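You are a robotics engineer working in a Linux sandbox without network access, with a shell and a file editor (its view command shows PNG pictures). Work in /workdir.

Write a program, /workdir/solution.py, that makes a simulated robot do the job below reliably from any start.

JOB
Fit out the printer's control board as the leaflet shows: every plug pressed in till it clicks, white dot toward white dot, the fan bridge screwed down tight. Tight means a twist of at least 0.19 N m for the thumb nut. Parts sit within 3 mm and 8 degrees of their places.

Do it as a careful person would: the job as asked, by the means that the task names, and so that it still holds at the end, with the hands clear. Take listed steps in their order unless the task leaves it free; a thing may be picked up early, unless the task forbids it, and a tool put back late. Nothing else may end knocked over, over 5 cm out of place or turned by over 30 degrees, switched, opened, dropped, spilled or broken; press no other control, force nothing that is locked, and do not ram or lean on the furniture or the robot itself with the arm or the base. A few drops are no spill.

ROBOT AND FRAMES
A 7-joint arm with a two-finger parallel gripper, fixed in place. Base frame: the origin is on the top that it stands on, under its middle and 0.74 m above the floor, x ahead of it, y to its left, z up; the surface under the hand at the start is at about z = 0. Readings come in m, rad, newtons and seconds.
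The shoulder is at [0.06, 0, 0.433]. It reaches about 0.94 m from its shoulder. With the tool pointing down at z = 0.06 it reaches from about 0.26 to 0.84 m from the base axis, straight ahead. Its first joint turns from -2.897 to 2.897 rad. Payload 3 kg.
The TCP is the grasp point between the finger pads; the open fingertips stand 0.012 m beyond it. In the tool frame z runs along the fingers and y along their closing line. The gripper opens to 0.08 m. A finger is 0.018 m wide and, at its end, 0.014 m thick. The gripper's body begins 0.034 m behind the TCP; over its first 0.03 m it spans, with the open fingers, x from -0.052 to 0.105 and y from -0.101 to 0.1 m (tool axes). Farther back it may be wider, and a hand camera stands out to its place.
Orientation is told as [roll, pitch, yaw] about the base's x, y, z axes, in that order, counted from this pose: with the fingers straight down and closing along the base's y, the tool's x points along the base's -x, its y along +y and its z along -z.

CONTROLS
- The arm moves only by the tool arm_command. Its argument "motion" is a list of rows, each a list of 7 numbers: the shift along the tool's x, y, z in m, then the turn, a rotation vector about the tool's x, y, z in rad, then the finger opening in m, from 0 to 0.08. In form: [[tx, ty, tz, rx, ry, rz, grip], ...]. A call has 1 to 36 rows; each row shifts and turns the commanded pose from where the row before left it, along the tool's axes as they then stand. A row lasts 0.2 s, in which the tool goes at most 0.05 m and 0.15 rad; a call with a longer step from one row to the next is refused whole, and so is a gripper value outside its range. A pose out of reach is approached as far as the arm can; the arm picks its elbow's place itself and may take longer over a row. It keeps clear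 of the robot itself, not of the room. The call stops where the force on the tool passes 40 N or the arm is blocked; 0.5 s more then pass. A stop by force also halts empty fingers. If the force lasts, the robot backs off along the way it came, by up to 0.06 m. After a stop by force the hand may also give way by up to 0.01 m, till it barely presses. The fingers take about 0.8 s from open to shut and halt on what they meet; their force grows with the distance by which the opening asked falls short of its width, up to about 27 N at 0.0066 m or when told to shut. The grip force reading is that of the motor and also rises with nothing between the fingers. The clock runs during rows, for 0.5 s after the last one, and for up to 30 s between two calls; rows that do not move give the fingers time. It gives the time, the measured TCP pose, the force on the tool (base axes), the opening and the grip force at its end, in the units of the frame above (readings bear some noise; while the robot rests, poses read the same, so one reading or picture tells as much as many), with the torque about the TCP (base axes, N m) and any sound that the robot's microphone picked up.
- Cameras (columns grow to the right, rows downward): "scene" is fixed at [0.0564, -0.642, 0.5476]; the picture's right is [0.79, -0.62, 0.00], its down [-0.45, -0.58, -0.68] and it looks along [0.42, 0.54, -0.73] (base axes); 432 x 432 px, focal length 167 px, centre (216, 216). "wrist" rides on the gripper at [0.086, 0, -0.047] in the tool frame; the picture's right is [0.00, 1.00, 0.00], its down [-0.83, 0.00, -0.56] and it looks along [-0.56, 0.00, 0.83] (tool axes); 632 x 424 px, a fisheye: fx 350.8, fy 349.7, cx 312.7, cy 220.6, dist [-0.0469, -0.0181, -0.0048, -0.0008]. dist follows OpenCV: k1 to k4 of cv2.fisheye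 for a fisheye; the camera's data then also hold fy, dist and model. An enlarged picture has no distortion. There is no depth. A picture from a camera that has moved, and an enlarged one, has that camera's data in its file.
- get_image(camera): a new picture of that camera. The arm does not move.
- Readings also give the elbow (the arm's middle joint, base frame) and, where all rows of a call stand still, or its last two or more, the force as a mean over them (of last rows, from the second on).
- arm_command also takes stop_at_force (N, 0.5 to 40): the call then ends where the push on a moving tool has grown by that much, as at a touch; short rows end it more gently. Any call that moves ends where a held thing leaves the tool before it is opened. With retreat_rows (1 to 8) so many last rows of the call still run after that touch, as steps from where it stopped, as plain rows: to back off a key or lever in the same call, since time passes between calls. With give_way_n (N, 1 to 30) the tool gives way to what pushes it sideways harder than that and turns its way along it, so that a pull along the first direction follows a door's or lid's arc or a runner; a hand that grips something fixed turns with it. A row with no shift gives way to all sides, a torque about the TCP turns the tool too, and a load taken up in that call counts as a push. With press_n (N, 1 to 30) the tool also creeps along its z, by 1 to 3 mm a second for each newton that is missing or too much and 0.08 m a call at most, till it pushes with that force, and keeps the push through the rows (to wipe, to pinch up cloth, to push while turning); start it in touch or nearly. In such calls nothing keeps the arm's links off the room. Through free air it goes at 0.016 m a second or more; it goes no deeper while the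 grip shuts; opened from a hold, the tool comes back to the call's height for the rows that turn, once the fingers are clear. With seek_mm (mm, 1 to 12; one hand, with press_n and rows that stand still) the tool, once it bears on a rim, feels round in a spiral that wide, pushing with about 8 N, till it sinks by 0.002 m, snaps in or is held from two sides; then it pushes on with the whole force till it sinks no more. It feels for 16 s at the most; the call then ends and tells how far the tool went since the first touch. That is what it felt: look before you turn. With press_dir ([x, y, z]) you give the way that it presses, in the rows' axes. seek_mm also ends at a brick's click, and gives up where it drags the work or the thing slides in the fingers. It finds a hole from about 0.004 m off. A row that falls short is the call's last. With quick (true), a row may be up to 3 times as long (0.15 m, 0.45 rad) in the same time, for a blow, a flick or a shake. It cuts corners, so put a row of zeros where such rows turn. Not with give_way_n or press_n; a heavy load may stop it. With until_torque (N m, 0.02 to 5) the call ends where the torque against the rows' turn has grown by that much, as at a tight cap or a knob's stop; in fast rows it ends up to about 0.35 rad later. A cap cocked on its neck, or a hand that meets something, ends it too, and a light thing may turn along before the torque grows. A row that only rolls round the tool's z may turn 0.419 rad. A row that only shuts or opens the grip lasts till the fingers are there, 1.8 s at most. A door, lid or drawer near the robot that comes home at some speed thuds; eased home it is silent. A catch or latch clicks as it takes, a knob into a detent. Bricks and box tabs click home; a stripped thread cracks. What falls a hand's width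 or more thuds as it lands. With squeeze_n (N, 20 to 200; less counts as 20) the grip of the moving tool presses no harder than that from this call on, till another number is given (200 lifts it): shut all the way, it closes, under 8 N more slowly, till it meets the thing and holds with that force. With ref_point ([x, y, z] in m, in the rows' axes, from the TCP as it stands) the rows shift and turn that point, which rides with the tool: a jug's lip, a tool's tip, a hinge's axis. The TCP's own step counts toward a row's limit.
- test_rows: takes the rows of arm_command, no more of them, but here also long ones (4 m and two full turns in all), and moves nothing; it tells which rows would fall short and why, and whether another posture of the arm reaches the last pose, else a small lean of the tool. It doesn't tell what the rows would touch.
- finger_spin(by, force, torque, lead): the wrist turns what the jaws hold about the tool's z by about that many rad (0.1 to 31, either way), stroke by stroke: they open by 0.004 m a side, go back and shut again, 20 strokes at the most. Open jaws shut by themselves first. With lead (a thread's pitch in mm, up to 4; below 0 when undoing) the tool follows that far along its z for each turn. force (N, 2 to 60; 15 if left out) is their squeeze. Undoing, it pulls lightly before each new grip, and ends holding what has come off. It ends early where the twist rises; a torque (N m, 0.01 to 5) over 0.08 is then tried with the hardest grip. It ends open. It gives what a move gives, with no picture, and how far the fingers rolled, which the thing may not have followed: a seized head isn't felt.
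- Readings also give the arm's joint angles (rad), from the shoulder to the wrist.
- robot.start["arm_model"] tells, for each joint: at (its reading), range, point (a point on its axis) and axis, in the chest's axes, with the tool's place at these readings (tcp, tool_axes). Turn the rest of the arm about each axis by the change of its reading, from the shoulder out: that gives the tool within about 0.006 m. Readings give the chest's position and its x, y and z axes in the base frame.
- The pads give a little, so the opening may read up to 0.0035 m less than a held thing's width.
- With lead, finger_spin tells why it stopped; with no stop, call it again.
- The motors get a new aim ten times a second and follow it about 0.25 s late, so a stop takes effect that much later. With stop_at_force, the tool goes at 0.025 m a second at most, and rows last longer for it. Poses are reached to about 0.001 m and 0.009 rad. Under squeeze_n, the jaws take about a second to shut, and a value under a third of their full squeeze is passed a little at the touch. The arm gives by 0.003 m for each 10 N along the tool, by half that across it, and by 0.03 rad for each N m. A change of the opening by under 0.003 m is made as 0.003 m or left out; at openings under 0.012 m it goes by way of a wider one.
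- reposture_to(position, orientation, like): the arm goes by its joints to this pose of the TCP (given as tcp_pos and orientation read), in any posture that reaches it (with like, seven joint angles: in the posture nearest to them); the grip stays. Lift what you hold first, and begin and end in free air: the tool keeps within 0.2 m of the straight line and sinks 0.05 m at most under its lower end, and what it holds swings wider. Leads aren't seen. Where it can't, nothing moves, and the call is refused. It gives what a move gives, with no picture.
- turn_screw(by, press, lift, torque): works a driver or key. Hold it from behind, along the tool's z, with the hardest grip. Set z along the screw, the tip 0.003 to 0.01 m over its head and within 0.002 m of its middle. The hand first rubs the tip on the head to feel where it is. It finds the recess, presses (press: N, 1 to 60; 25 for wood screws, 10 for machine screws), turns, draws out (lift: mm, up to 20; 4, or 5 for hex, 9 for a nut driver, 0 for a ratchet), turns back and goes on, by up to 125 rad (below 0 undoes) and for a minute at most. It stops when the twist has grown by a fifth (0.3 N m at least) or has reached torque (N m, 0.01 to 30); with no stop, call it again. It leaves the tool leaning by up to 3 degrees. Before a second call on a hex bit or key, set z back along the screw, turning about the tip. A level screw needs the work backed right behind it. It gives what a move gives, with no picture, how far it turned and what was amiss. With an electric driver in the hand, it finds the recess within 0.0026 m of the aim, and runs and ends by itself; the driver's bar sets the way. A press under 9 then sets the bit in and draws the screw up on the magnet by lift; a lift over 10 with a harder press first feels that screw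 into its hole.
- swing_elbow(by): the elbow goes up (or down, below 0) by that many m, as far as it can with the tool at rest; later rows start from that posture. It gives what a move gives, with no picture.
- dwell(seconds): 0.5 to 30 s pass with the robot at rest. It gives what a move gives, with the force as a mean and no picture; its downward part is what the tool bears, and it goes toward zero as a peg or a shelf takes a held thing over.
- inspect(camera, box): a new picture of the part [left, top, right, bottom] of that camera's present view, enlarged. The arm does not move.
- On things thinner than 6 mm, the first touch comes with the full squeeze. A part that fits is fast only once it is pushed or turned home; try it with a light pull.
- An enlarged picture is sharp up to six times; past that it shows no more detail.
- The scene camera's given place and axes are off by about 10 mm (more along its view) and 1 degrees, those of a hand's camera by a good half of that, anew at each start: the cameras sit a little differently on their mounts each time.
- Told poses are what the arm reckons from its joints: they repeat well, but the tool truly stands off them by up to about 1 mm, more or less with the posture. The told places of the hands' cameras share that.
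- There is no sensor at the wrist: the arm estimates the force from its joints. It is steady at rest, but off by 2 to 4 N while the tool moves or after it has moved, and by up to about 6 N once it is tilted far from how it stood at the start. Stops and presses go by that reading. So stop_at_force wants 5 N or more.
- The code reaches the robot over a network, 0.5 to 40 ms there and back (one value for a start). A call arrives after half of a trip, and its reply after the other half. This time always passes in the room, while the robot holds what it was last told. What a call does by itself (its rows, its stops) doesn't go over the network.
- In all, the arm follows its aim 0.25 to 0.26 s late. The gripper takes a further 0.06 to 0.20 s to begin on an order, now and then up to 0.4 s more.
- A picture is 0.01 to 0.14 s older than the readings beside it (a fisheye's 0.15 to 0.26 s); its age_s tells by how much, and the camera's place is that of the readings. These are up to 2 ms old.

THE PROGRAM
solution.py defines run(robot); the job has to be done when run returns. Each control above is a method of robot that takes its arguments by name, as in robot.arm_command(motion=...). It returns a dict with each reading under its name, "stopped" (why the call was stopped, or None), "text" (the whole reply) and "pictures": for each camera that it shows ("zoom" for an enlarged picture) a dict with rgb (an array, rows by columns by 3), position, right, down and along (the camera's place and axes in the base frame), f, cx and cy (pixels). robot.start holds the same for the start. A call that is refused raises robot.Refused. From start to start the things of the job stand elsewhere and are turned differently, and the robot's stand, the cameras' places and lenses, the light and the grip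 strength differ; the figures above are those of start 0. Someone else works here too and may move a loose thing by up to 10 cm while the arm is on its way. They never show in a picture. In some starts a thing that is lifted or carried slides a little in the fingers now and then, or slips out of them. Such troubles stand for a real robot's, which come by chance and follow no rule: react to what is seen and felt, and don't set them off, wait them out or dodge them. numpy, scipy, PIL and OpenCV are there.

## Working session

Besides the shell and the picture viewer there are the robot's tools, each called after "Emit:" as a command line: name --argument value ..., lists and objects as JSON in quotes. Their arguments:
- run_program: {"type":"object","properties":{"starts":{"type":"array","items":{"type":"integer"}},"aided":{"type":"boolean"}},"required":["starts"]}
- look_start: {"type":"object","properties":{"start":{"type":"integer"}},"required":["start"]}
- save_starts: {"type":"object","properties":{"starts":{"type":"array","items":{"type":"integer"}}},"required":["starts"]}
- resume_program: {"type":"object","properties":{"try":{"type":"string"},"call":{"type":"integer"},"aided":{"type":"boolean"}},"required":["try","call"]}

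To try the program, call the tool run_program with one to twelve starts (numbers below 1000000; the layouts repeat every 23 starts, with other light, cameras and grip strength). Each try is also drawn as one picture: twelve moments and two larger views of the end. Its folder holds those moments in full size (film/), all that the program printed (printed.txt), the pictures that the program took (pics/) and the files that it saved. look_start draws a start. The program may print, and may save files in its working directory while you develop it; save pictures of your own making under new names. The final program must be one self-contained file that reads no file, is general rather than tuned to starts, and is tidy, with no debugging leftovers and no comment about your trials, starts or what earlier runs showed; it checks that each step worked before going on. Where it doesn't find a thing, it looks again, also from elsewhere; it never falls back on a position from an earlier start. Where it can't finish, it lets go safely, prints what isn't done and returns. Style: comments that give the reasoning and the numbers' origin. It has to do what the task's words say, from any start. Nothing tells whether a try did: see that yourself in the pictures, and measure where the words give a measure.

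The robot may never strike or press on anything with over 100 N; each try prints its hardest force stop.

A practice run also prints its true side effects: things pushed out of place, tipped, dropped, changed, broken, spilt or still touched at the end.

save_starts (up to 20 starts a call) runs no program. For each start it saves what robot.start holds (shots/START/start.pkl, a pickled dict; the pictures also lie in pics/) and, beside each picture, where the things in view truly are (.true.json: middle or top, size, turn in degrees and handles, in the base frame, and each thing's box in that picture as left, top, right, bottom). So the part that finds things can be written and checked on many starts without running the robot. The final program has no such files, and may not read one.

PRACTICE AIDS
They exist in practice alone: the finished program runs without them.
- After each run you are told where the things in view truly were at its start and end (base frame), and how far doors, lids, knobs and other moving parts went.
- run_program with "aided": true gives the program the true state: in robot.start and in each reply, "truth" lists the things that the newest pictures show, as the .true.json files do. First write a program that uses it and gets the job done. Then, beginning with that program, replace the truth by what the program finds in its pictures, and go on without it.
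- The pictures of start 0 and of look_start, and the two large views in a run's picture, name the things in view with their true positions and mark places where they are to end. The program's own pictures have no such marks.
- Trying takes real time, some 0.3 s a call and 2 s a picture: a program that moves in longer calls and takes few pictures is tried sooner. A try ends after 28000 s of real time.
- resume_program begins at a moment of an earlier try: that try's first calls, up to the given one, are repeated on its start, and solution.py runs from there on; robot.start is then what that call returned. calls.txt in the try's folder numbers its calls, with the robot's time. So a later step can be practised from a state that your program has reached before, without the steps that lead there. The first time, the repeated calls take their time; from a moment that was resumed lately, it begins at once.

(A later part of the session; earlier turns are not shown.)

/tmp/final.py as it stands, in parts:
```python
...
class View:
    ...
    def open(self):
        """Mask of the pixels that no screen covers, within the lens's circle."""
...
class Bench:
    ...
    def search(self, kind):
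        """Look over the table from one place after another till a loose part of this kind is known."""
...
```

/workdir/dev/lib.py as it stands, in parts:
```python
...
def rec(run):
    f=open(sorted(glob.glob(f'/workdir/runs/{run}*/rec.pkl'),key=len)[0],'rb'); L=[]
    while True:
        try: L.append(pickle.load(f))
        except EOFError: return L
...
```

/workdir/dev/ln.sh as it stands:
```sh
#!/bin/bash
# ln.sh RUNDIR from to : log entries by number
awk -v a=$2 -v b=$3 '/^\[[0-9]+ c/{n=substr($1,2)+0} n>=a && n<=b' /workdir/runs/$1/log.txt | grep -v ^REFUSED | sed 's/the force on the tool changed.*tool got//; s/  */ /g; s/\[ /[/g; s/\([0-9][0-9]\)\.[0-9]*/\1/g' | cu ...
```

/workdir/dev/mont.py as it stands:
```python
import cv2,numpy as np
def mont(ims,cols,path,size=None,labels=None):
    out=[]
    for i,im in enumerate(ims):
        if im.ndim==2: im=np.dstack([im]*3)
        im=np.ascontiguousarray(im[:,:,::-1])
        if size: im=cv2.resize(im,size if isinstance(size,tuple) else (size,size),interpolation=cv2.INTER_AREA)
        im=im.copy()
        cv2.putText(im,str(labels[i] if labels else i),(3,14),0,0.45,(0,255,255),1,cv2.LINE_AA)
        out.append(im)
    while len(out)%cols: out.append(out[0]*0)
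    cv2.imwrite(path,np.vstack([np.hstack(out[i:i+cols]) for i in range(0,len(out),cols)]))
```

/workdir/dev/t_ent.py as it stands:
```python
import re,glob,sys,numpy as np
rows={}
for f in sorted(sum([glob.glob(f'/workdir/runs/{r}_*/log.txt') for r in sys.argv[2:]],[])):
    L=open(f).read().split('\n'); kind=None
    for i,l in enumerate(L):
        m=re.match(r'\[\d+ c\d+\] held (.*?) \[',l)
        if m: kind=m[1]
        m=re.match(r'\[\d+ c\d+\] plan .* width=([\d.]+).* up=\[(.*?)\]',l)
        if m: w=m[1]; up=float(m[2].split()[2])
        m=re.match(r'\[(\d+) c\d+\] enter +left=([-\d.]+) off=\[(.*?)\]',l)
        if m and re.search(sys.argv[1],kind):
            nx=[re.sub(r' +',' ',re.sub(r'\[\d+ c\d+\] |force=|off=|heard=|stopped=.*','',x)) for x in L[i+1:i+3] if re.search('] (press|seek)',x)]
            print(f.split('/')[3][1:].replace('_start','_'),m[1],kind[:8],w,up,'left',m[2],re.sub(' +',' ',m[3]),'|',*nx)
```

View /workdir/pics/a.jpg

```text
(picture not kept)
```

```bash
cd /workdir; W=230 dev/ln.sh 034_start42 334 349; W=230 dev/ln.sh 034_start42 370 379; grep "mount\|pads" runs/034_start42/log.txt | cut -c1-200; tail -2 runs/034_start42/log.txt | cut -c1-900
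```

```text
[334 c557] plugged wireless module [568 111 32] up [0.01 -0.01 1. ] ratings=[1.42] off=[2.14 -0.39 1.22] lean=0.91 true=[6]
[335 c557] DONE wireless module t=829
[336 c557] plan firmware stick purpose=fit cost=0.98 lean=0 width=18 opening=34 tcp=[0. 0. 34] up=[-0. -0. -1.] d=[219 2.78]
[337 c560] refit firmware stick [785 82 26] up [0.03 -0. 1. ] ratings=[1.76 1.76] dot=0 change=[0.78 -0.61 -0.4 -0.22 -1.4 -0.31] settle=0.75
[338 c560] plan firmware stick purpose=fit cost=0.81 lean=0 width=18 opening=34 tcp=[0. 0. 34] up=[0. 0. -1.] d=[0.86 0.5 ]
[339 c563] grip off=[0.08 0.09 -0.4 ] width=18 want=18 force=[-0.4 -0.5 0.9] ff=25
[340 c568] held firmware stick [591 111 88] up [0.01 -0. 1. ] ratings=[1.62] change=[-1.87 -0.6 0.74 0.39 -0.43 -0.06]
[341 c568] depth along=1.82 across=0.59
[342 c571] held firmware stick [592 111 49] up [0.01 -0. 1. ] ratings=[1.56] change=[-0.67 -0.29 0.64 -0.01 -0.36 0.08]
[343 c571] depth along=1.36 across=0.75
[344 c571] place firmware stick [593 111 50] up [0.01 -0. 1. ] score=0.63 board=[0.17 0.07 0.49 0.08 -0.05 -0. ]
[345 c571] lineup off=[-0.42 0.02 0.58 -0.08 -0.51 -0.07] lag=[-0.23 0.29 -0.04 -0.16 -0.09 -0.15]
[346 c573] held firmware stick [592 111 43] up [-0. -0. 1.] ratings=[1.52] change=[-0.96 0.26 0.45 -0.06 0.05 0.01]
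[347 c573] depth along=1.46 across=0.61
[348 c573] place firmware stick [593 111 44 ] up [-0. -0. 1.] score=0.63 board=[0.11 -0.08 -0.36 0.05 0.09 -0.02]
[349 c573] lineup off=[-0.35 -0.31 -0.34 0.01 0.15 -0.07] lag=[-0.64 -0.24 0.88 -0.1 -0.1 -0.14]
[370 c619] held firmware stick [591 111 89] up [0.04 0. 1. ] ratings=[1.39] change=[-0.06 -0.61 0.56 -0.07 -2.75 -0.06]
[371 c619] depth along=-0.61 across=0.66
[372 c622] held firmware stick [587 111 51 ] up [0.1 0. 0.99] ratings=[1.46] change=[-2.52 -0.2 1.2 0.22 1.17 -0.17]
[373 c622] depth along=2.99 across=0.71
[374 c622] place firmware stick [589 111 50] up [0.1 0. 0.99] score=0.57 board=[0.13 -0.28 0.69 0.12 -0.14 -0.13]
[375 c622] lineup off=[1.29 -0.54 0.3 -0.09 0.8 0.04] lag=[0.11 0.08 0.13 0.06 -0.23 0.16]
[376 c624] held firmware stick [589 110 44] up [0.1 0. 0.99] ratings=[1.46] change=[-1.12 0.11 0.76 -0.05 0.45 0.12]
[377 c624] depth along=2.41 across=0.63
[378 c624] place firmware stick [590 110 44] up [0.1 0. 0.99] score=0.6 board=[0.16 -0.61 -0.02 0.1 -0.08 -0.07]
[379 c624] lineup off=[0.3 0.51 -0.36 -0.17 0.69 0.25] lag=[0.34 0.69 0.5 -0.24 0.06 0.21]
[2 c4] mount  x=[-0.02  0.02 -4.53  0.56  1.63  0.   -0.75 -0.11 -0.03  0.08] rms=0.16
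[4 c7] mount  x=[ 1.58 -1.15 -4.55 -1.99  1.81 -1.88  1.69  0.12 -0.03  1.22] rms=0.14
[6 c10] mount  x=[-0.25 -1.69 -4.86 -4.14  6.65 -2.81 -0.49 -0.84  0.03  5.52] rms=0.22
[8 c15] mount  x=[-1.27 -1.74 -5.13 -4.27 10.1  -6.48  0.37  0.01  0.07  3.45] rms=0.23
[10 c18] mount  x=[-1.16 -1.23 -5.17 -3.03  9.74 -6.49  0.37  0.09  0.08 -0.23] rms=0.27
[11 c19] pads  score=0.63 off=[ 0.49 -0.89 -0.17]
[12 c19] mount  x=[ 0.77 -0.86 -4.96 -1.34  2.35 -4.11  0.15  0.02 -0.04 -6.64] rms=0.39
[537 c891] spin  stopped=stopped in row 3: the torque grew by the amount asked; the commanded pose is now the measured one off=[ 0.05 -0.51  0.11  0.   -0.   -0.42] heard= width=24.0
[557 c937] spin  stopped=stopped in row 3: the torque grew by the amount asked; the commanded pose is now the measured one off=[ 0.45 -0.85 -0.19 -0.   -0.   -0.4 ] heard= width=24.0
AUDIT blue  [-63, 34, 13] -1 | blue  [-31, 34, 13] -0 | blue  [1, 34, 13] -0 | blue  [33, 34, 13] -1 | fan b [1, 33, 42] -0 | gold  [65, 34, 13] -0 | green [-91, -41, 12] -0 | green [-39, -41, 12] 1 | green [-65, -41, 12] 1 | orang [39, -41, 13] -0 | red f [-11, -41, 11] 1 | teal  [95, -41, 22] -0 | white [97, 34, 18] 7 | white [-95, 34, 18] -33 | wirel [70, -41, 21] -0 | yello [11, -41, 11] -0
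END done 18 real 1261 cpu 86 calls 952
```

```bash
cd /workdir; cat src/p5_view.py | sed -n '95,208p'
```

```text
        inside = np.clip(pixels, 0, self.size - 1).astype(int)
        at = inside[..., 1], inside[..., 0]
        return ((pixels == inside).all(-1) & self.open[at]) * (2 * self.masks[colour][at].astype(np.int8) - 1)

    def tensor(self):
        """Colour gradient products (xx, xy, yy), in units of the picture's grain."""
        # The root lets edges between dark faces count about as much as bright ones.
        image = cv2.GaussianBlur(np.sqrt(self.rgb.astype(np.float32) + 12), (0, 0), 0.9)
        gx, gy = cv2.Sobel(image, cv2.CV_32F, 1, 0), cv2.Sobel(image, cv2.CV_32F, 0, 1)
        add = np.ones((1, 3), np.float32)
        products = cv2.merge([cv2.transform(p, add) for p in (gx * gx, gx * gy, gy * gy)])
        grain = np.percentile(products[::5, ::5, 0] + products[::5, ::5, 2], 40)
        return products / np.float32(grain + 0.03)

    def edges_near(self, pixels, normals, sigma):
        """Along each normal: the offset of the picture's edge nearby, and how sure it is (0..1)."""
        reach = int(2.5 * sigma) + 2
        offsets = np.arange(-reach, reach + 1, dtype=np.float32)
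        normals = normals.astype(np.float32)
        grid = pixels[:, None].astype(np.float32) + offsets[:, None] * normals[:, None]
        xx, xy, yy = cv2.split(cv2.remap(self.tensor, grid, None, cv2.INTER_LINEAR))
        nx, ny = normals[:, :1], normals[:, 1:]
        across = np.maximum(nx * nx * xx + 2 * nx * ny * xy + ny * ny * yy, 0)
        # An edge that runs over 25 degrees off the model's counts for nothing.
        power = np.maximum(across - 4.6 * (xx + yy - across), 0)[:, 1:-1]
        r = np.sqrt(across)
        left, here, right = r[:, :-2], r[:, 1:-1], r[:, 2:]
        peak = (here >= left) & (here > right)
        at = offsets[1:-1] + peak * 0.5 * (right - left) / np.maximum(2 * here - left - right, 1e-6)
        weight = peak * power / (power + 12) * np.exp(-0.5 * (at / sigma) ** 2)
        sharpened = weight * weight
        return (sharpened * at).sum(1) / (sharpened.sum(1) + 1e-9), weight.max(1)


def shown_edges(shape, T, view):
    eye = apply(inverse(T), view.eye)
    index = shape.facing_edges(eye)
    index = index[view.shows(apply(T, shape.points[index]))]
    return index[~shape.hides(shape.points[index], eye)]


def match_edges(shape, T, view, index, sigma):
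    """Look for the edge samples `index` within about sigma mm of where the pose T puts them.

    Gives their places, the direction across each edge as the camera sees it, how far along that
    direction the picture has the edge (mm), and how sure that is.
    """
    points = apply(T, shape.points[index])
    sight = points - view.eye
    across = unit(np.cross(sight, shape.tangents[index] @ T[:3, :3].T))
    pixels = view.project(points)
    normals = unit(across @ view.T[:3, :2])
    scale = np.maximum(((view.project(points + 0.1 * across) - pixels) * normals).sum(1) * 10, 0.1)
    offset, sure = view.edges_near(pixels, normals, max(1.0, sigma * float(np.median(scale))))
    return points, across, offset / scale, sure


def slide(shape, T, view, reach, depth=0):
    """Shift T to where most of its edges show: up to `reach` mm across the line of sight, `depth` along it."""
    index = shown_edges(shape, T, view)
    if len(index) < 12:
        return T
    index = index[::1 + len(index) // 200]
    points = apply(T, shape.points[index])
    nx, ny = unit(np.cross(points - view.eye, shape.tangents[index] @ T[:3, :3].T) @ view.T[:3, :2]).T
    sight = swing(Z, points.mean(0) - view.eye)
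    pixels = view.project(points)
    rates = view.project(points + sight.T[:, None]) - pixels
    steps = np.linspace(-reach, reach, 31)
    shifts = np.array(list(itertools.product(steps, steps, np.unique(np.linspace(-depth, depth, 7)))))
    grid = (pixels + np.tensordot(shifts, rates, 1)).astype(np.float32)
    pitch = norm(rates[0], axis=1).mean() * reach / 15
    strength = view.tensor[..., :1] + view.tensor[..., 2:]
    field = cv2.GaussianBlur(view.tensor / (strength + 25), (0, 0), max(0.5, 0.6 * pitch))
    xx, xy, yy = cv2.split(cv2.remap(field, grid, None, cv2.INTER_LINEAR))
    across = xx @ (nx * nx) + 2 * xy @ (nx * ny) + yy @ (ny * ny)
    return shifted(T, sight @ shifts[(2 * across - (xx + yy).sum(1)).argmax()])


def fit(shape, T, views, sigmas, prior=None):
    """Move the pose T till the shape's edges lie on those of the pictures.

    The search narrows through `sigmas` (mm). `prior` is a pose and a 6x6 weight that holds the
    fit to it where the pictures tell little. Each camera but the last may shift a little, as told
    places scatter by some 0.3 mm. Gives the pose and the share of edges found.
    """
    size = 3 + 3 * len(views)
    slips, score = np.zeros((len(views), 3)), 0.0
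    for i, sigma in enumerate(sigmas):
        if i % 3 == 0:
            shown = [shown_edges(shape, T, view) for view in views]
        H, g, found = np.zeros((size + 3, size + 3)), np.zeros(size + 3), []
        for k, (view, index) in enumerate(zip(views, shown)):
            if len(index):
                points, across, offset, sure = match_edges(shape, shifted(T, slips[k]), view, index, sigma)
                J = np.c_[across, np.cross(points - T[:3, 3], across), across]
                columns = np.r_[0:6, 6 + 3 * k:9 + 3 * k]
                H[np.ix_(columns, columns)] += J.T @ (J * sure[:, None])
                g[columns] += J.T @ (sure * offset)
                found.append(sure)
        if sum(map(len, found)) < 12:
            return T, 0.0
        H[6:, 6:] += 8 * np.eye(size - 3)
        g[6:] -= 8 * slips.ravel()
        if prior:
            H[:6, :6] += prior[1]
            g[:6] += prior[1] @ step_between(T, prior[0])
        # While matches are loose, damping keeps the badly seen directions from running away.
        H[:6, :6] += np.diag([1, 1, 1, 100, 100, 100]) * (0.01 + 2 * min(sigma, 1) ** 2)
        step = np.linalg.solve(H[:size, :size], g[:size])
        T, score = nudged(T, step[:6]), float(np.concatenate(found).mean())
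        slips[:-1] += step[6:].reshape(-1, 3)
    return T, score
```

```bash
cd /workdir/dev; python t_ent.py 'fuse' 025 033 034 | sort -k7,7n | awk '{$1=$1};1' | cut -c1-170; python t_ent.py 'driver|green|relay' 025 033 034 | awk '{print $0}' > /tmp/e.txt; wc -l /tmp/e.txt; python - <<'E'
import re,numpy as np
for k,d in (('blue|gold',6),('green',6),('relay',4)):
    v=[(float(re.search(r'left ([-\d.]+)',l)[1]),l.strip()) for l in open('/tmp/e.txt') if re.search(k,l)]
    print(k,len(v),np.percentile([x for x,_ in v],[0,10,50,90,100]))
    for x,l in v:
        if x>d-1.5 or 'snap' not in l: print('  ',l)
E
```

```text
25_25 289 red fuse 19.0 -0.65 left 3.07 -0.27 -0.2 3.07 | press [ 0.03 -0.2 -1.03] [-3.2 1.8 10.1] snap
25_25 306 yellow f 19.0 -0.74 left 2.79 0.21 -0.29 2.79 | press [ 1.11 -0.99 -1.21] [-4.5 3.1 7.7] snap
25_26 273 red fuse 19.0 -0.67 left 4.38 0.5 -0.23 4.38 | press [ 3.4 -0.23 -0.02] [-3.2 -1.5 17.6]
25_26 303 yellow f 19.0 -0.68 left 3.18 0.81 -0.7 3.18 | press [ 1.31 -0.6 -0.92] [-3.8 -2.6 11.3] snap
25_28 285 red fuse 19.0 -0.62 left 4.64 -0.52 0.73 4.64 | press [-0.52 0.63 0.54] [-0.8 1.1 13.9]
25_28 309 yellow f 19.0 -0.69 left 4.6 -0.74 -0.07 4.6 | press [-0.94 0.03 0.1 ] [-2.7 0.1 10.8] snap
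25_32 270 red fuse 19.0 -0.68 left 3.94 -0.41 -0.1 3.94 | press [2.89 0.1 0.84] [-1.8 -3.6 17.8]
25_32 299 yellow f 19.0 -0.69 left 3.89 0.02 -0.27 3.89 | press [ 3.82 -0.27 0.49] [-0.9 -2.2 16.4]
25_32 343 yellow f 19.0 -0.99 left 3.57 0.45 -0.11 3.57 | press [-0.05 0.29 -0.43] [ 0.2 -0.2 1.3] snap
25_33 293 red fuse 19.0 -0.71 left 3.02 -0.28 0.11 3.02 | press [-0.18 -0.79 -1.18] [-0.6 4.4 12.8] snap
25_33 319 yellow f 19.0 -0.68 left 4.0 -0.2 -0.67 4. | press [-0.4 -1.57 1.5 ] [-1.6 2. 20.9]
25_34 252 red fuse 19.0 -0.65 left 2.59 0.21 -0.34 2.59 | press [ 0.51 -0.84 0.49] [-5.8 0.3 13.3]
25_34 283 yellow f 19.0 -0.67 left 2.98 -0.16 -0.42 2.98 | press [ 1.24 -1.72 0.48] [-4.5 0.7 13.9]
25_47 281 red fuse 19.0 -0.63 left 4.24 0.09 -0.29 4.24 | press [ 2.09 -0.19 1.14] [-2.4 -2.5 16.5]
25_47 312 yellow f 19.0 -0.75 left 4.2 0.49 0.02 4.2 | press [1.79 0.12 1.4 ] [-4.4 -2.8 17.5]
33_14 293 red fuse 19.0 -0.62 left 4.07 -0.13 -0.15 4.07 | press [-0.63 -0.45 -0.43] [-1.2 0.9 14.1] snap
33_14 315 yellow f 19.0 -0.63 left 3.1 -0.48 0.63 3.1 | press [-0.58 0.13 -0.6 ] [-5.9 1.9 13.7] snap
33_26 272 red fuse 19.0 -0.68 left 3.98 0.7 -0.17 3.98 | press [ 2.2 -0.27 -0.62] [-1.5 -1.6 14.5] snap
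33_26 297 yellow f 19.0 -0.64 left 2.76 -0.17 0.09 2.76 | press [-0.17 0.09 -1.14] [-2.4 -0.4 11.7] snap
33_30 276 red fuse 19.0 -0.64 left 4.03 -0.82 0.38 4.03 | press [-0.72 -1.82 -0.57] [-2.7 1.2 14.8] snap
33_30 294 yellow f 19.0 -0.68 left 3.8 -0.47 1.03 3.8 | press [-0.37 -0.77 -1.4 ] [-3.3 2.9 12.2] snap
33_35 283 red fuse 19.0 -0.65 left 4.24 -0.7 0.2 4.24 | press [-0.7 0.3 1.54] [-3.2 -4.7 15. ]
33_35 307 yellow f 19.0 -0.62 left 4.54 0.28 -0.14 4.54 | press [ 0.68 -0.34 1.64] [-1.8 -1.2 19.7]
33_36 263 red fuse 19.0 -0.64 left 4.27 -0.23 -0.94 4.27 | press [-0.33 -1.14 1.77] [-3.8 -0.6 17.6]
33_36 292 yellow f 19.0 -0.76 left 4.35 0.25 -0.24 4.35 | press [ 0.05 -0.54 2.25] [-3.1 2.6 22. ]
34_27 280 red fuse 19.0 -0.65 left 2.43 0.23 -0.01 2.43 | press [ 0.53 -0.21 -0.37] [-2. 1.3 9.7] snap
34_27 298 yellow f 19.0 -0.69 left 3.32 -0.07 -0.39 3.32 | press [ 0.63 -0.79 -1.08] [-4. 2.7 13.3] snap
34_38 359 red fuse 19.0 -0.68 left 4.73 -0.71 0.26 4.73 | press [-1.01 -0.04 2.53] [-4.5 2.6 22.1]
34_38 379 yellow f 19.0 -0.68 left 4.1 0.19 0.99 4.1 | press [0.49 0.99 1.6 ] [-6.2 2.5 20.8]
34_39 296 red fuse 19.0 -0.69 left 4.5 0.07 -0.11 4.5 | press [-0.13 -0.51 -0.7 ] [-1.5 3.6 12.7] snap
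34_39 321 yellow f 19.0 -0.64 left 4.36 -0.33 0.14 4.36 | press [-0.53 -0.16 -0.64] [-4.6 0.5 14.3] snap
34_40 318 red fuse 19.0 -0.64 left 3.29 0.1 0.26 3.29 | press [0. 0.26 1.89] [-1.4 -0.2 14.8]
34_40 345 yellow f 19.0 -0.63 left 3.87 0.15 0.35 3.87 | press [0.45 0.45 2.17] [-4.7 -2. 16.6]
34_41 281 red fuse 19.0 -0.65 left 4.53 -1.1 -0.07 4.53 | press [ 1. -0.47 1.33] [-3.1 -1. 16.5]
34_41 301 yellow f 19.0 -0.75 left 4.26 0.07 -0.69 4.26 | press [ 3.37 -0.69 -1.14] [-2. -1.3 10.7] snap
34_42 254 red fuse 19.0 -0.76 left 3.44 1.35 -0.25 3.44 | press [ 5.05 0.05 -1.76] [-3.3 -1.4 19.6] snap
34_42 286 yellow f 19.0 -0.63 left 4.27 0.23 -0.61 4.27 | press [ 2.53 -0.51 0.07] [-0.3 2.1 16.4]
34_43 316 red fuse 19.0 -0.63 left 3.17 0.37 -0.67 3.17 | press [ 0.07 -0.37 -0.33] [ 0.3 -0.9 12.5] snap
34_43 343 yellow f 19.0 -0.64 left 3.91 0.02 0.48 3.91 | press [0.02 0.88 1.51] [-3.4 -1.3 19.1]
34_44 314 red fuse 19.0 -0.69 left 4.05 -0.42 0.31 4.05 | press [-0.12 -4.79 0.55] [-3.5 -0.3 17.7]
34_44 341 yellow f 19.0 -0.76 left 4.0 -0.34 0.09 4. | press [-0.04 -0.71 -0.5 ] [-4.2 5.7 14.8] snap
34_45 270 red fuse 19.0 -0.65 left 3.83 -0.04 -0.25 3.83 | press [ 2.76 -0.25 1.83] [-0.1 -1.4 15.4]
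34_45 298 yellow f 19.0 -0.78 left 3.85 -1.03 -0.26 3.85 | press [ 2.57 -0.36 -0.85] [-2.6 -0.7 13.7] snap
34_69 331 red fuse 19.0 -0.64 left 2.5 0.16 -0.24 2.5 | press [ 0.46 -0.64 -1.3 ] [-1.6 1.4 10.7] snap
34_69 358 yellow f 19.0 -0.67 left 3.98 -0.04 -0.45 3.98 | press [ 1.56 -1.75 1.28] [-0.9 0.2 13.9]
219 /tmp/e.txt
blue|gold 128 [-0.67  -0.175  0.685  5.873  7.48 ]
   25_14 92 blue dri 13.7 -1.0 left 5.77  0.38 -0.56 5.77 | press [-1.12 -1.06 -0.73] [-1.3 1.1 -0.6] snap
   25_14 125 blue dri 13.7 -1.0 left 5.43 -0.18 -0.28 5.43 | press [-0.88 -0.38 -0.77] [-0.1 0.6 -1.6] snap
   25_14 156 blue dri 13.7 -1.0 left 5.75 0.86 0.62 5.75 | press [ 1.56 1.52 -0.15] [-0.5 1.8 -0.2] snap
   25_14 180 gold dri 13.7 -1.0 left 7.08 0.53 0.02 7.08 | press [-0.67 -1.28 -0.02] [-1.5 0.3 1.5] snap
   25_25 124 blue dri 13.7 -1.0 left 4.53 -0.47 0.12 4.53 | press [-0.87 0.52 -1.07] [-0.2 -0.5 -0.7] snap
   25_28 57 blue dri 13.7 -1.0 left 6.16 -0.08 -0.46 6.16 | press [-0.88 -0.66 0.06] [3.4 0.7 0.5] snap
   25_28 90 blue dri 13.7 -1.0 left 5.09 -0.41 -0.78 5.09 | press [-1.31 -1.08 -1.21] [ 2.3 0.2 -1.3] snap
   25_28 145 blue dri 13.7 -1.0 left 5.09  0.67 -0.25 5.09 | press [-0.33 -0.35 -1.01] [ 1.5 -0.9 -0.4] snap
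   25_30 120 blue dri 13.7 -1.0 left 4.04  0.65 -0.41 4.04 | press [ 0.65 -0.41 4.04] [-6.7 10.8 28.6]
   25_31 155 blue dri 13.7 -1.0 left 4.7 -0.37 -0.22 4.7  | press [-0.57 0.68 -1. ] [0.7 1.3 2.5] snap
   25_32 62 blue dri 13.7 -1.0 left 5.37 -0.02 0.03 5.37 | press [-1.12 0.03 -0.83] [-0.1 0.9 0.3] snap
   25_33 167 blue dri 13.6 -1.0 left 5.7 -0.21 -0.2 5.7  | press [-0.01 0.7 -0.9 ] [-0.8 -0.5 4.2] snap
   25_34 58 blue dri 13.7 -1.0 left 6.36 0.64 0.1 6.36 | press [-0.26 1. -0.24] [-1.3 0.4 0.5] snap
   25_34 82 blue dri 13.7 -1.0 left 4.97 0.34 0.65 4.97 | press [ 0.44 -0.15 -0.83] [-0.5 0.9 1.4] snap
   25_34 161 gold dri 13.7 -1.0 left 6.52 -0.13 -0.06 6.52 | press [-1.23 0.84 -0.38] [ 1.5 -1. 1.1] snap
   25_47 67 blue dri 13.7 -1.0 left 5.54 0.08 0.69 5.54 | press [-1.22 0.09 -0.66] [-0.1 2. 0.1] snap
   25_47 117 blue dri 13.7 -1.0 left 7.48 0.58 0.09 7.48 | press [-1.12 0.19 0.38] [ 0.6 1.2 -1.3] snap
   25_47 183 gold dri 13.7 -1.0 left 5.28  0.05 -0.73 5.28 | press [-0.75 -0.13 -1.12] [0.9 0. 1.1] snap
   33_14 92 blue dri 13.7 -1.0 left 5.53  0.15 -0.01 5.53 | press [-0.75 0.09 -1.07] [-1.3 0.6 -0.1] snap
   33_14 125 blue dri 13.7 -1.0 left 6.05 -0.19 -0.24 6.05 | press [-0.69 -0.84 -0.65] [0.3 0.2 0.1] snap
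   33_14 156 blue dri 13.7 -1.0 left 5.85 -0.5 -0.18 5.85 | press [-1.5 -0.88 -0.85] [ 0.5 0.6 -0.6] snap
   33_14 180 gold dri 13.7 -1.0 left 7.08 -0.05 -1.16 7.08 | press [-1.25 -1.36 0.78] [-0.9 -0.8 0.8] snap
   33_26 121 blue dri 13.7 -1.0 left 4.64 0.81 0.17 4.64 | press [ 0.41 0.07 -1.06] [1.4 0. 0.3] snap
   33_30 120 blue dri 13.7 -1.0 left 5.23  0.18 -0.43 5.23 | press [-0.22 0.57 -0.97] [ 1.3 1. -0.5] snap
   33_31 67 blue dri 13.7 -1.0 left 4.51 -0.19 0.08 4.51 | press [-0.69 -0.52 -1.39] [1.1 0.6 1.3] snap
   33_31 146 blue dri 13.7 -1.0 left 5.12 -0.22 0.22 5.12 | press [-0.92 1.02 -0.88] [0.1 0.2 1.4] snap
   33_35 91 blue dri 13.7 -1.0 left 5.06  0.06 -0.08 5.06 | press [-0.54 0.22 -0.74] [-1.4 -0.5 2.8] snap
   33_35 181 gold dri 13.7 -1.0 left 5.39 1.03 0.1 5.39 | press [-0.07 0.2 -0.91] [ 0.2 0.8 -0.3] snap
   33_36 60 blue dri 13.7 -1.0 left 5.8 -0.09 -0.72 5.8  | press [-1.39 -1.22 -0.7 ] [ 0.1 -1.4 1.6] snap
   33_36 91 blue dri 13.7 -1.0 left 6.91 -0.32 -0.51 6.91 | press [-1.82 -1.71 0.31] [-1.3 0.1 0.8] snap
   33_36 122 blue dri 13.7 -1.0 left 6.51  0.37 -0.77 6.51 | press [-1.13 -1.47 -0.09] [ 1. -0.3 0.4] snap
   33_36 148 blue dri 13.7 -1.0 left 5.58  0.01 -0.41 5.58 | press [-1.09 -0.81 -0.62] [ 0.3 -0.3 -1.6] snap
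   34_38 57 blue dri 13.7 -1.0 left 5.81 0.23 0.62 5.81 | press [-0.67 -0.48 -0.69] [0.7 0.8 3. ] snap
   34_39 59 blue dri 13.7 -1.0 left 5.87  1.48 -0.22 5.87 | press [ 1.78 0.58 -0.43] [-0.8 -0.6 0.4] snap
   34_39 109 blue dri 13.7 -1.0 left 6.6 0.02 0.3 6.6  | press [-1.08 -1. -0. ] [-0.3 -0.1 -1.8] snap
   34_40 106 blue dri 13.7 -1.0 left 4.81 1.12 0.14 4.81 | press [-0.28 -0.36 -1.69] [-1. -0.1 -0.7] snap
   34_40 161 gold dri 13.7 -1.0 left 4.11 -0.12 -0.75 4.11 | press [ 0.48 -0.55 3.61] [-11. -3.5 27.7]
   34_41 87 blue dri 13.7 -1.0 left 5.83 -0.14 0.31 5.83 | press [-2.44 0.81 0.13] [-1.9 0.2 4.3]
   34_41 140 blue dri 13.7 -1.0 left 5.88 0. 0.62 5.88 | press [-1.3 -0.08 -0.42] [-1.6 1.8 0.9] snap
   34_41 164 gold dri 13.7 -1.0 left 5.51  1.45 -0.27 5.51 | press [ 1.65 -0.67 -0.29] [-2. -0.4 1.1] snap
   34_42 77 blue dri 13.7 -1.0 left 4.76 0.5 0.46 4.76 | press [-0.3 0.06 -1.24] [ 0. -1.4 2.7] snap
   34_42 101 blue dri 13.7 -1.0 left 5.4 -0.2 0. 5.4 | press [-1. -0.2 -0.7] [-0.2 -0.3 1.1] snap
   34_42 125 blue dri 13.2 -1.0 left 6.1 -0.75 -1.22 6.1  | press [-0.85 -2.42 -0.3 ] [-1. -0.5 1.6] snap
   34_43 73 blue dri 13.7 -1.0 left 5.76 -0.01 0.37 5.76 | press [-0.61 0.77 -0.24] [0.7 0. 1.6] snap
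   34_43 170 blue dri 13.7 -1.0 left 5.64 -0.17 -0.62 5.64 | press [ 0.63 -0.12 -0.46] [0.9 0.2 1.7] snap
   34_44 91 blue dri 13.6 -1.0 left 5.98 -0.39 -0.14 5.98 | press [-1.09 1.06 -0.52] [ 0.2 -2.8 1.3] snap
   34_44 139 blue dri 13.7 -1.0 left 5.21  0.16 -0.34 5.21 | press [-0.14 0.26 -0.49] [1.3 0.2 0.4] snap
   34_44 170 blue dri 13.7 -1.0 left 5.03 -0.66 -0.35 5.03 | press [-0.06 0.55 -1.37] [ 0.9 -2.2 2.3] snap
   34_69 117 blue dri 13.7 -1.0 left 5.29 0.4 0.42 5.29 | press [-0.5 0.62 -0.71] [ 0.8 0.7 -0.1] snap
   34_69 198 gold dri 13.7 -1.0 left 5.0 0.78 0.13 5.  | press [-0.02 1.33 -1.5 ] [-0.5 -0.4 1.1] snap
green 70 [2.53  3.126 4.49  5.623 7.46 ]
   25_14 204 green pl 15.1 -1.0 left 5.56 1.16 0.78 5.56 | press [0.66 0.88 0.46] [ 0.6 1.9 -1.3] snap
   25_14 228 green pl 15.1 -1.0 left 4.87 1.08 0.89 4.87 | press [ 1.48 1.19 -0.13] [-2.3 1. 0.5] snap
   25_25 236 green pl 15.1 -1.0 left 5.49  1.16 -0.93 5.49 | press [ 1.46 -1.53 -0.01] [-0.6 -1.3 1.4] snap
   25_25 260 green pl 15.1 -1.0 left 5.61 -0.74 0.51 5.61 | press [-1.04 1.01 -0.19] [-2.2 0.2 -1.5] snap
   25_26 232 green pl 15.1 -1.0 left 4.59 0.72 0.36 4.59 | press [ 0.52 0.46 -0.61] [ 2.4 -0.4 -0.8] snap
   25_28 193 green pl 15.0 -1.0 left 6.71 -0.56 0.43 6.71 | press [-0.96 0.23 2.91] [-0.3 -0.3 -2.6]
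   25_28 242 green pl 15.1 -1.0 left 5.31 0.38 0.33 5.31 | press [ 0.48 0.93 -0.19] [ 1.5 0.1 -0.6] snap
   25_28 266 green pl 15.1 -1.0 left 6.4 -1.68 -0.78 6.4  | press [-1.88 -0.88 0.6 ] [ 1.3 -0.1 1.2] snap
   25_30 205 green pl 15.1 -1.0 left 5.15 0.14 1.05 5.15 | press [ 0.04 1.45 -0.25] [0.4 2.4 1.5] snap
   25_30 229 green pl 15.1 -1.0 left 4.93 -1.09 -0.18 4.93 | press [-1.19 0.12 -0.47] [-1.3 1.5 0. ] snap
   25_32 246 green pl 15.1 -1.0 left 5.01 -1.17 -0.23 5.01 | press [-1.87 0.17 -0.59] [-2.3 1.1 1.8] snap
   25_33 272 green pl 15.1 -1.0 left 5.34 -1.04 1.59 5.34 | press [-0.74 1.79 -1.16] [ 1.1 -1.4 3. ] snap
   25_34 185 green pl 15.1 -1.0 left 4.79 -0.48 0.27 4.79 | press [-0.58 0.47 -1.01] [-1.2 1.4 1.6] snap
   25_47 207 green pl 15.1 -1.0 left 4.84 0.95 0.11 4.84 | press [ 1.45 0.31 -0.36] [0. 2.2 1.7] snap
   33_14 216 green pl 15.1 -1.0 left 5.75 1.09 0.86 5.75 | press [1.79 1.46 0.65] [0.1 0.4 0.3] snap
   33_14 240 green pl 15.1 -1.0 left 5.29 0.57 1.16 5.29 | press [ 0.17 1.16 -0.01] [-0.5 0.9 0.5] snap
   33_14 269 green pl 15.1 -1.0 left 7.46 0.96 1.36 7.46 | press [-1.04 -0.34 -0.34] [-1.1 0. 0.3] snap
   33_26 255 green pl 15.1 -1.0 left 4.75 -0.27 0.08 4.75 | press [-0.57 -0.12 0.05] [-0.8 -2.1 1.9] snap
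   33_30 199 green pl 15.1 -1.0 left 5.86 -0.52 0.86 5.86 | press [-0.22 1.06 0.36] [-0.5 0.6 0.1] snap
   33_30 223 green pl 15.1 -1.0 left 5.11 -0.11 0.18 5.11 | press [-0.71 0.38 -0.49] [-0.5 0.3 0.1] snap
   33_30 252 green pl 15.1 -1.0 left 5.01 0.6 1.13 5.01 | press [ 0.7 1.63 -0.29] [0.7 0.8 0.7] snap
   33_35 236 green pl 15.1 -1.0 left 6.71 -0.77 0.09 6.71 | press [-1.57 -0.11 1.61] [ 0.5 1.1 -2.3]
   34_27 256 green pl 15.1 -1.0 left 5.02  1.05 -0.7 5.02 | press [ 0.75 -1. -0.58] [ 0.8 -0.1 0.4] snap
   34_38 245 green pl 15.1 -1.0 left 4.52 0.8 0.84 4.52 | press [ 0.6 0.64 -0.08] [-1.6 0.3 3.7] snap
   34_38 327 green pl 15.1 -1.0 left 5.47 0.93 0.96 5.47 | press [0.73 1.16 1.77] [ 1.4 1.6 -0.7]
   34_39 195 green pl 15.1 -1.0 left 5.74 -1.25 -1.24 5.74 | press [-1.55 -2.04 0.64] [-0.4 -1.7 0.2] snap
   34_39 272 green pl 15.1 -1.0 left 4.86 0.03 0.47 4.86 | press [-0.07 0.27 -0.34] [-0.3 -1.3 1.3] snap
   34_40 218 green pl 15.0 -1.0 left 5.26  0.75 -0.57 5.26 | press [ 0.75 -0.67 0.56] [-0.1 -1.7 1.5] snap
   34_41 195 green pl 15.1 -1.0 left 4.66  1.45 -0.15 4.66 | press [ 1.55 -0.05 -0.44] [-1.8 0.3 0.2] snap
   34_42 211 green pl 15.1 -1.0 left 5.12 -0.79 -0.06 5.12 | press [-0.89 0.14 -0.08] [-2.7 0.3 1.7] snap
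   34_42 235 green pl 15.1 -1.0 left 4.79 -1.7 -0.12 4.79 | press [-1.9 -0.02 -0.91] [ 0.1 1.3 -0.2] snap
   34_43 222 green pl 15.1 -1.0 left 5.12  0.97 -0. 5.12 | press [ 0.67 -0.2 1.52] [ 1.8 1.2 -2.9]
   34_44 284 green pl 15.1 -1.0 left 4.9 0.26 1.45 4.9  | press [ 0.16 1.85 -0.4 ] [-1.5 -0.1 0.2] snap
   34_45 253 green pl 15.1 -1.0 left 5.04 -0.65 0.22 5.04 | press [-0.35 0.12 -0.26] [-0.6 -0.3 2.7] snap
relay 21 [0.21 0.43 1.28 4.47 5.2 ]
   25_33 357 relay 22.0 -1.0 left 4.74  0.29 -0.56 4.74 | press [-0.21 0.44 0.24] [-1. -4. 2.3] snap
   33_14 356 relay 22.0 -1.0 left 4.0 -0.39 -0.28 4.  | press [-0.89 -0.38 0.5 ] [0. 0.2 0.2] snap
   33_30 328 relay 22.0 -1.0 left 3.81 -0.49 0.78 3.81 | press [-0.99 0.78 -0.09] [-0.7 -3. -3.8] snap
   33_36 319 relay 22.0 -1.0 left 5.2 1.23 0.13 5.2  | press [-1.47 -0.97 -0.2 ] [1.8 0.3 0.9] snap
   34_38 406 relay 22.0 -1.0 left 3.16  0.2 -0.04 3.16 | press [-0.2 0.36 -0.54] [0.3 1.3 2.8] snap
   34_39 346 relay 22.0 -1.0 left 4.47 -1.2 -0.49 4.47 | press [-1.4 -1.89 -0.23] [-0.7 -2.6 1.1] snap
   34_40 379 relay 22.0 -1.0 left 4.27 0.63 0.12 4.27 | press [ 1.03 0.92 -0.03] [ 1.8 -0.3 -0.6] snap
   34_41 333 relay 22.0 -1.0 left 3.22  1.09 -1.15 3.22 | press [ 1.29 -1.05 -0.08] [-0.4 0.5 1.7] snap
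   34_42 315 relay 22.0 -1.0 left 2.89 -0.86 0.27 2.89 | press [-1.16 -0.03 -0.51] [ 1.2 -1.5 0.8] snap
```

```bash
cd /workdir/dev; cat t_end.py; sed -n 50,100p lib.py
```

```text
"""t_end.py RUNNO: offsets and tilts of the fitted parts from the last truths"""
from lib import *
import glob
for f in sorted(glob.glob(f'/workdir/runs/{sys.argv[1]}_*/rec.pkl')):
    L=[l[2]['truth'] for l in rec(f.split('/')[-2]) if l[2].get('truth')]
    if L: print(f.split('/')[-2],[(t['name'][:8],t['tilt']) for t in L[-1] if t['tilt']>2 and t['centre'][2]>.019])
class Rec:
    """robot proxy that logs every call (pictures as jpg-free arrays) to log.pkl"""
    def __init__(s,robot): s.r=robot; s.start=robot.start; s.Refused=robot.Refused; s.f=open('rec.pkl','wb'); s.n=0; s.put('start',{},robot.start); s.t=0
    def put(s,name,kw,r):
        s.truth=r.get("truth") or []
        r=dict(r); r['pictures']={k:{**p,'rgb':cv2.imencode('.jpg',np.ascontiguousarray(p['rgb'][:,:,::-1]),[cv2.IMWRITE_JPEG_QUALITY,96,cv2.IMWRITE_JPEG_SAMPLING_FACTOR,cv2.IMWRITE_JPEG_SAMPLING_FACTOR_444])[1]} for k,p in (r.get('pictures') or {}).items()}
        pickle.dump((name,kw,r),s.f); s.f.flush()
    def __getattr__(s,name):
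        def f(**kw):
            t=time.time()
            try: r=getattr(s.r,name)(**kw)
            except s.Refused as e: print('REFUSED',name,kw,'from',_dbg['arm'].joints.tolist(),e,flush=True); raise
            s.t+=time.time()-t; s.n+=1; s.put(name,kw,r); return r
        return f
def rec(run):
    f=open(sorted(glob.glob(f'/workdir/runs/{run}*/rec.pkl'),key=len)[0],'rb'); L=[]
    while True:
        try: L.append(pickle.load(f))
        except EOFError: return L
def P_(l,k=None):
    p=l[2]['pictures']; p=p[k] if k else list(p.values())[-1]
    return {**p,'rgb':cv2.imdecode(p['rgb'],1)[:,:,::-1]}
_dbg={'n':0,'on':False,'robot':None}
def DEBUG(tag,view=None,kind=None,T=None,**kw):
    n=_dbg['n']=_dbg['n']+1; c=_dbg['robot'].n if _dbg['robot'] else 0
    f=lambda v: np.round(v,2) if not isinstance(v,str) and not (isinstance(v,list) and v and isinstance(v[0],str)) and v is not None else v
    print(f'[{n} c{c}] {tag}',kind.name if kind else '',*(() if T is None else (apply(T,kind.shape.middle).round(1),'up',T[2,:3])),*[f'{k}={f(v)}' for k,v in kw.items() if k[0]!='_' and k not in('point','floor','kinds')],flush=True)
    if _dbg['on'] and tag in('DONE','MISHAP','START'):
        j=_dbg['job']; os.makedirs('state',exist_ok=True); b=j.bench
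        pickle.dump(dict(board=b.board,leaflet=b.leaflet,holders=[h[2] for h in b.holders],bare=b.bare,parts=[(p.kind.name,p.T,p.rating,p.fitted,p.moves) for p in b.parts],mount=j.arm.mount,done=j.done,aim=j.arm.aim,grip=j.arm.grip,joints=j.arm.joints,failed=b.failed_grips),open(f'state/{c}.pkl','wb'))
    if _dbg['on'] and view is not None:
        os.makedirs('dbg',exist_ok=True)
        d=dict(tag=tag,kind=kind and kind.name,T=T,kw=kw,jpg=cv2.imencode('.jpg',np.ascontiguousarray(view.rgb[:,:,::-1]),[1,96,cv2.IMWRITE_JPEG_SAMPLING_FACTOR,cv2.IMWRITE_JPEG_SAMPLING_FACTOR_444])[1],cam=view.T,f=view.f,centre=view.centre,dist=view.dist,gains=view.gains,call=c,reading={k:v for k,v in _dbg['arm'].reading.items() if k not in('pictures','arm_model')})
        pickle.dump(d,open(f'dbg/{n:03d}.pkl','wb'))
def dbg(path):
    d=pickle.load(open(path,'rb')); C=d['cam']
    v=View(dict(rgb=cv2.imdecode(d['jpg'],1)[:,:,::-1],right=C[:3,0],down=C[:3,1],along=C[:3,2],position=C[:3,3]/1000,f=d['f'][0],fy=d['f'][1],cx=d['centre'][0],cy=d['centre'][1],dist=d['dist']),np.eye(4),d['gains'])
    a=Arm.__new__(Arm); a.reading=d['reading']; v.screens=[(finger_shape(round(a.width)),a.pose),(STAND_SHAPE,np.eye(4))]
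    d['tool']=a.pose; d['view']=v; d['kind']=KN.get(d['kind']); return d
KN={k.name:k for k in KINDS}
def audit(robot,j):
    """aided runs: where the parts truly are, in the true board's frame"""
    if 'truth' not in robot.start: return
    j.arm.set_grip(60); j.bench.look_at(j.bench.board[:3,3],300,straight_down(j.bench.board[:3,0])); seen={}
    DEBUG('final',j.bench.picture(apply(j.bench.board,rim(236,156,0,2))))
    for x in (-70,70):
        u=j.arm.sight().project(ball(apply(j.bench.board,(x,0,20)),75)); w=np.r_[np.maximum(u.min(0),0),np.minimum(u.max(0),j.arm.wide.size)]
        t=robot.inspect(camera='wrist',box=w.round().astype(int).tolist())['truth']; t=t['things'] if isinstance(t,dict) else t
        for x in t: seen[x['name'],tuple(x['centre'])]=x
    B=[x for x in seen.values() if 'board' in x['name']]; Bi=inverse(j.bench.board)
    print('AUDIT',' | '.join('%s %s %.0f'%(x['name'][:5],(apply(Bi,np.array(x['centre'])*1000)).round().astype(int).tolist(),(x.get('yaw',0)-heading(j.bench.board[:3,0])+180)%360-180) for x in sorted(seen.values(),key=lambda x:x['name'])))
```

```bash
cd /workdir/dev; cat > t_hist.py <<'E'
"""t_hist.py RUNDIR name : changes of the true pose of things with that name"""
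from lib import *
last={}
for n,l in enumerate(rec(sys.argv[1])):
    for t in l[2].get('truth') or []:
        if sys.argv[2] in t['name'] and t['centre'][2]>.018 and t['centre'][2]<.04:
            k=tuple(np.round(np.array(t['centre'][:2])*1000/13+.3)); v=(t['tilt'],t['centre'][2])
            if last.get(k)!=v: print(n,t['name'],t['centre'],t['tilt'],t.get('yaw')); last[k]=v
E
python t_hist.py 034_start44 green; cd ..; W=230 dev/ln.sh 034_start44 282 320 | grep -v "depth\| place \|lineup\|held"
```

```text
387 green terminal plug [0.21, -0.357, 0.037] 0 -90.0
389 green terminal plug [0.21, -0.357, 0.031] 0 -90.0
391 green terminal plug [0.21, -0.358, 0.025] 0 -90.0
393 green terminal plug [0.21, -0.358, 0.022] 0 -90.0
427 green terminal plug [0.209, -0.385, 0.038] 0 -90.0
429 green terminal plug [0.21, -0.385, 0.032] 0 -90.0
431 green terminal plug [0.21, -0.385, 0.027] 5 -90.0
432 green terminal plug [0.21, -0.385, 0.027] 8 -90.0
433 green terminal plug [0.21, -0.385, 0.023] 7 -90.0
481 green terminal plug [0.21, -0.412, 0.038] 0 -90.0
483 green terminal plug [0.21, -0.412, 0.031] 0 -90.0
485 green terminal plug [0.21, -0.41, 0.028] 1 -90.0
486 green terminal plug [0.21, -0.41, 0.027] 1 -90.0
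487 green terminal plug [0.21, -0.41, 0.022] 0 -90.0
[284 c486] enter left=4.9 off=[0.26 1.45 4.9 ] force=[-0.7 1.3 0.6] heard=
[286 c489] DONE green plug t=724
[287 c489] plan red fuse purpose=lay cost=17 lean=0 width=18 opening=34 tcp=[-11 7.5 9.69] up=[0. 0.01 -1. ] d=[69 71]
[288 c492] refit red fuse [165 -455 6.2] up [-1. 0. 0.] ratings=[1.72 1.72] dot=0 change=[-0.67 -1.01 -0.6 0.4 0.53 0.56] settle=0.5
[289 c492] plan red fuse purpose=lay cost=17 lean=0 width=18 opening=34 tcp=[-11 7.5 9.69] up=[-0. -0. -1.] d=[1.18 0.9 ]
[290 c495] grip off=[-0.27 0.02 1.51] width=11 want=18 force=[1.6 -3.4 0.7] ff=35
[291 c496] MISHAP text=the fingers missed the red fuse at=[158 -457 19] t=735
[292 c500] scan blobs=['white [247 -355] 117']
[293 c500] plan red fuse purpose=lay cost=18 lean=0 width=18 opening=34 tcp=[-11 7.5 9.69] up=[0. 0. -1.] d=[168 122]
[294 c503] refit red fuse [167 -460 6.1] up [-1. -0. 0.] ratings=[1.71 1.71] dot=0 change=[1.68 -5.2 -0.59 0.02 -0.22 -0.43] settle=0.62
[295 c503] plan red fuse purpose=lay cost=18 lean=0 width=18 opening=28 tcp=[-11 7.5 9.69] up=[-0. 0. -1.] d=[5.88 0.78]
[296 c506] grip off=[0.34 0.26 -0.29] width=17 want=18 force=[1.4 -1. 0.2] ff=34
[299 c513] set lean=0 left=-0.38 off=[0.16 -0.53 -0.38] force=[0.5 -1.9 -0.4]
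[300 c515] plan red fuse purpose=fit cost=8.7 lean=4 width=19 opening=35 tcp=[-13 0. 18] up=[0.78 -0. -0.63] d=[12 100]
[301 c519] refit red fuse [99 -611 2.6] up [-1. 0.02 0.03] ratings=[1.78 1.78] dot=0 change=[-0.1 -0.71 -0.32 0.88 -1.8 0.09] settle=0.2
[302 c519] plan red fuse purpose=fit cost=9.41 lean=7 width=19 opening=35 tcp=[-13 0. 17] up=[0.72 0.02 -0.69] d=[0.99 4.75]
[303 c522] grip off=[-0.39 -0.48 1.51] width=17 want=19 force=[-1.8 -4.1 -1.5] ff=34
[314 c535] enter left=4.05 off=[-0.42 0.31 4.05] force=[-2.5 0. 2.3] heard=
[315 c536] press off=[-0.12 -4.79 0.55] force=[-3.5 -0.3 17] heard= stopped=None
[316 c542] plugged red fuse [209 -439 22] up [0.13 0. 0.99] ratings=[1.4] off=[-0.21 -0.18 2.01] lean=7.25 true=[12]
[317 c546] right off=[0.51 0.05 -3.38] force=[-0.7 9.5 29 ] heard=snap width=18
[318 c550] plugged red fuse [209 -439 20] up [0.09 0. 1. ] ratings=[1.62] off=[-0.02 -0.4 -0.15] lean=5.15 true=[5]
[319 c554] right off=[0.31 0.45 -0.08] force=[-0.4 2.7 8. ] heard=snap width=18
[320 c558] plugged red fuse [209 -438 20] up [-0. -0.01 1. ] ratings=[1.6] off=[-0.19 -0.62 -0.34] lean=0.36 true=[0]
```

```bash
cd /workdir; sed -n '/^def rated_fit/,/^def plain_pose/p' src/p6_find.py; grep -n "^COARSE\|^FINE" src/*.py; grep -h "] plugged" runs/03[34]_*/log.txt | wc -l
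```

```text
def rated_fit(kind, T, view, sigmas, hold=(0.02, 2)):
    """Fit a part, and rate it by its edges, its colours and its dot: about 1.5 for a sure match.

    `hold` are the weights that keep its place and its turn near T's.
    """
    T, edges = fit(kind.shape, T, [view], sigmas, (T, np.diag(np.repeat(hold, 3))))
    return edges + Gallery(kind).agreement(T, view) + 0.08 * mark_seen(kind, T, view), T


def best_first(results):
    return sorted(results, key=lambda result: -result[0])


def right_way_round(kind, rating, T, view):
    """Only small things tell a part's sides apart, so the poses that look alike get a trial of their own."""
    others = [T @ other for other in kind.lookalikes]
    others.sort(key=lambda other: -Gallery(kind).agreement(other, view) - 0.08 * mark_seen(kind, other, view))
    return best_first([(rating, T)] + [rated_fit(kind, other, view, COARSE[1:] + FINE) for other in others[:9]])[0]


def plain_pose(kind, T):
src/p6_find.py:171:COARSE, FINE = (1.5, 1.2, 1, 0.8, 0.6, 0.5), (0.5, 0.4, 0.3, 0.2, 0.15, 0.15)
103
```

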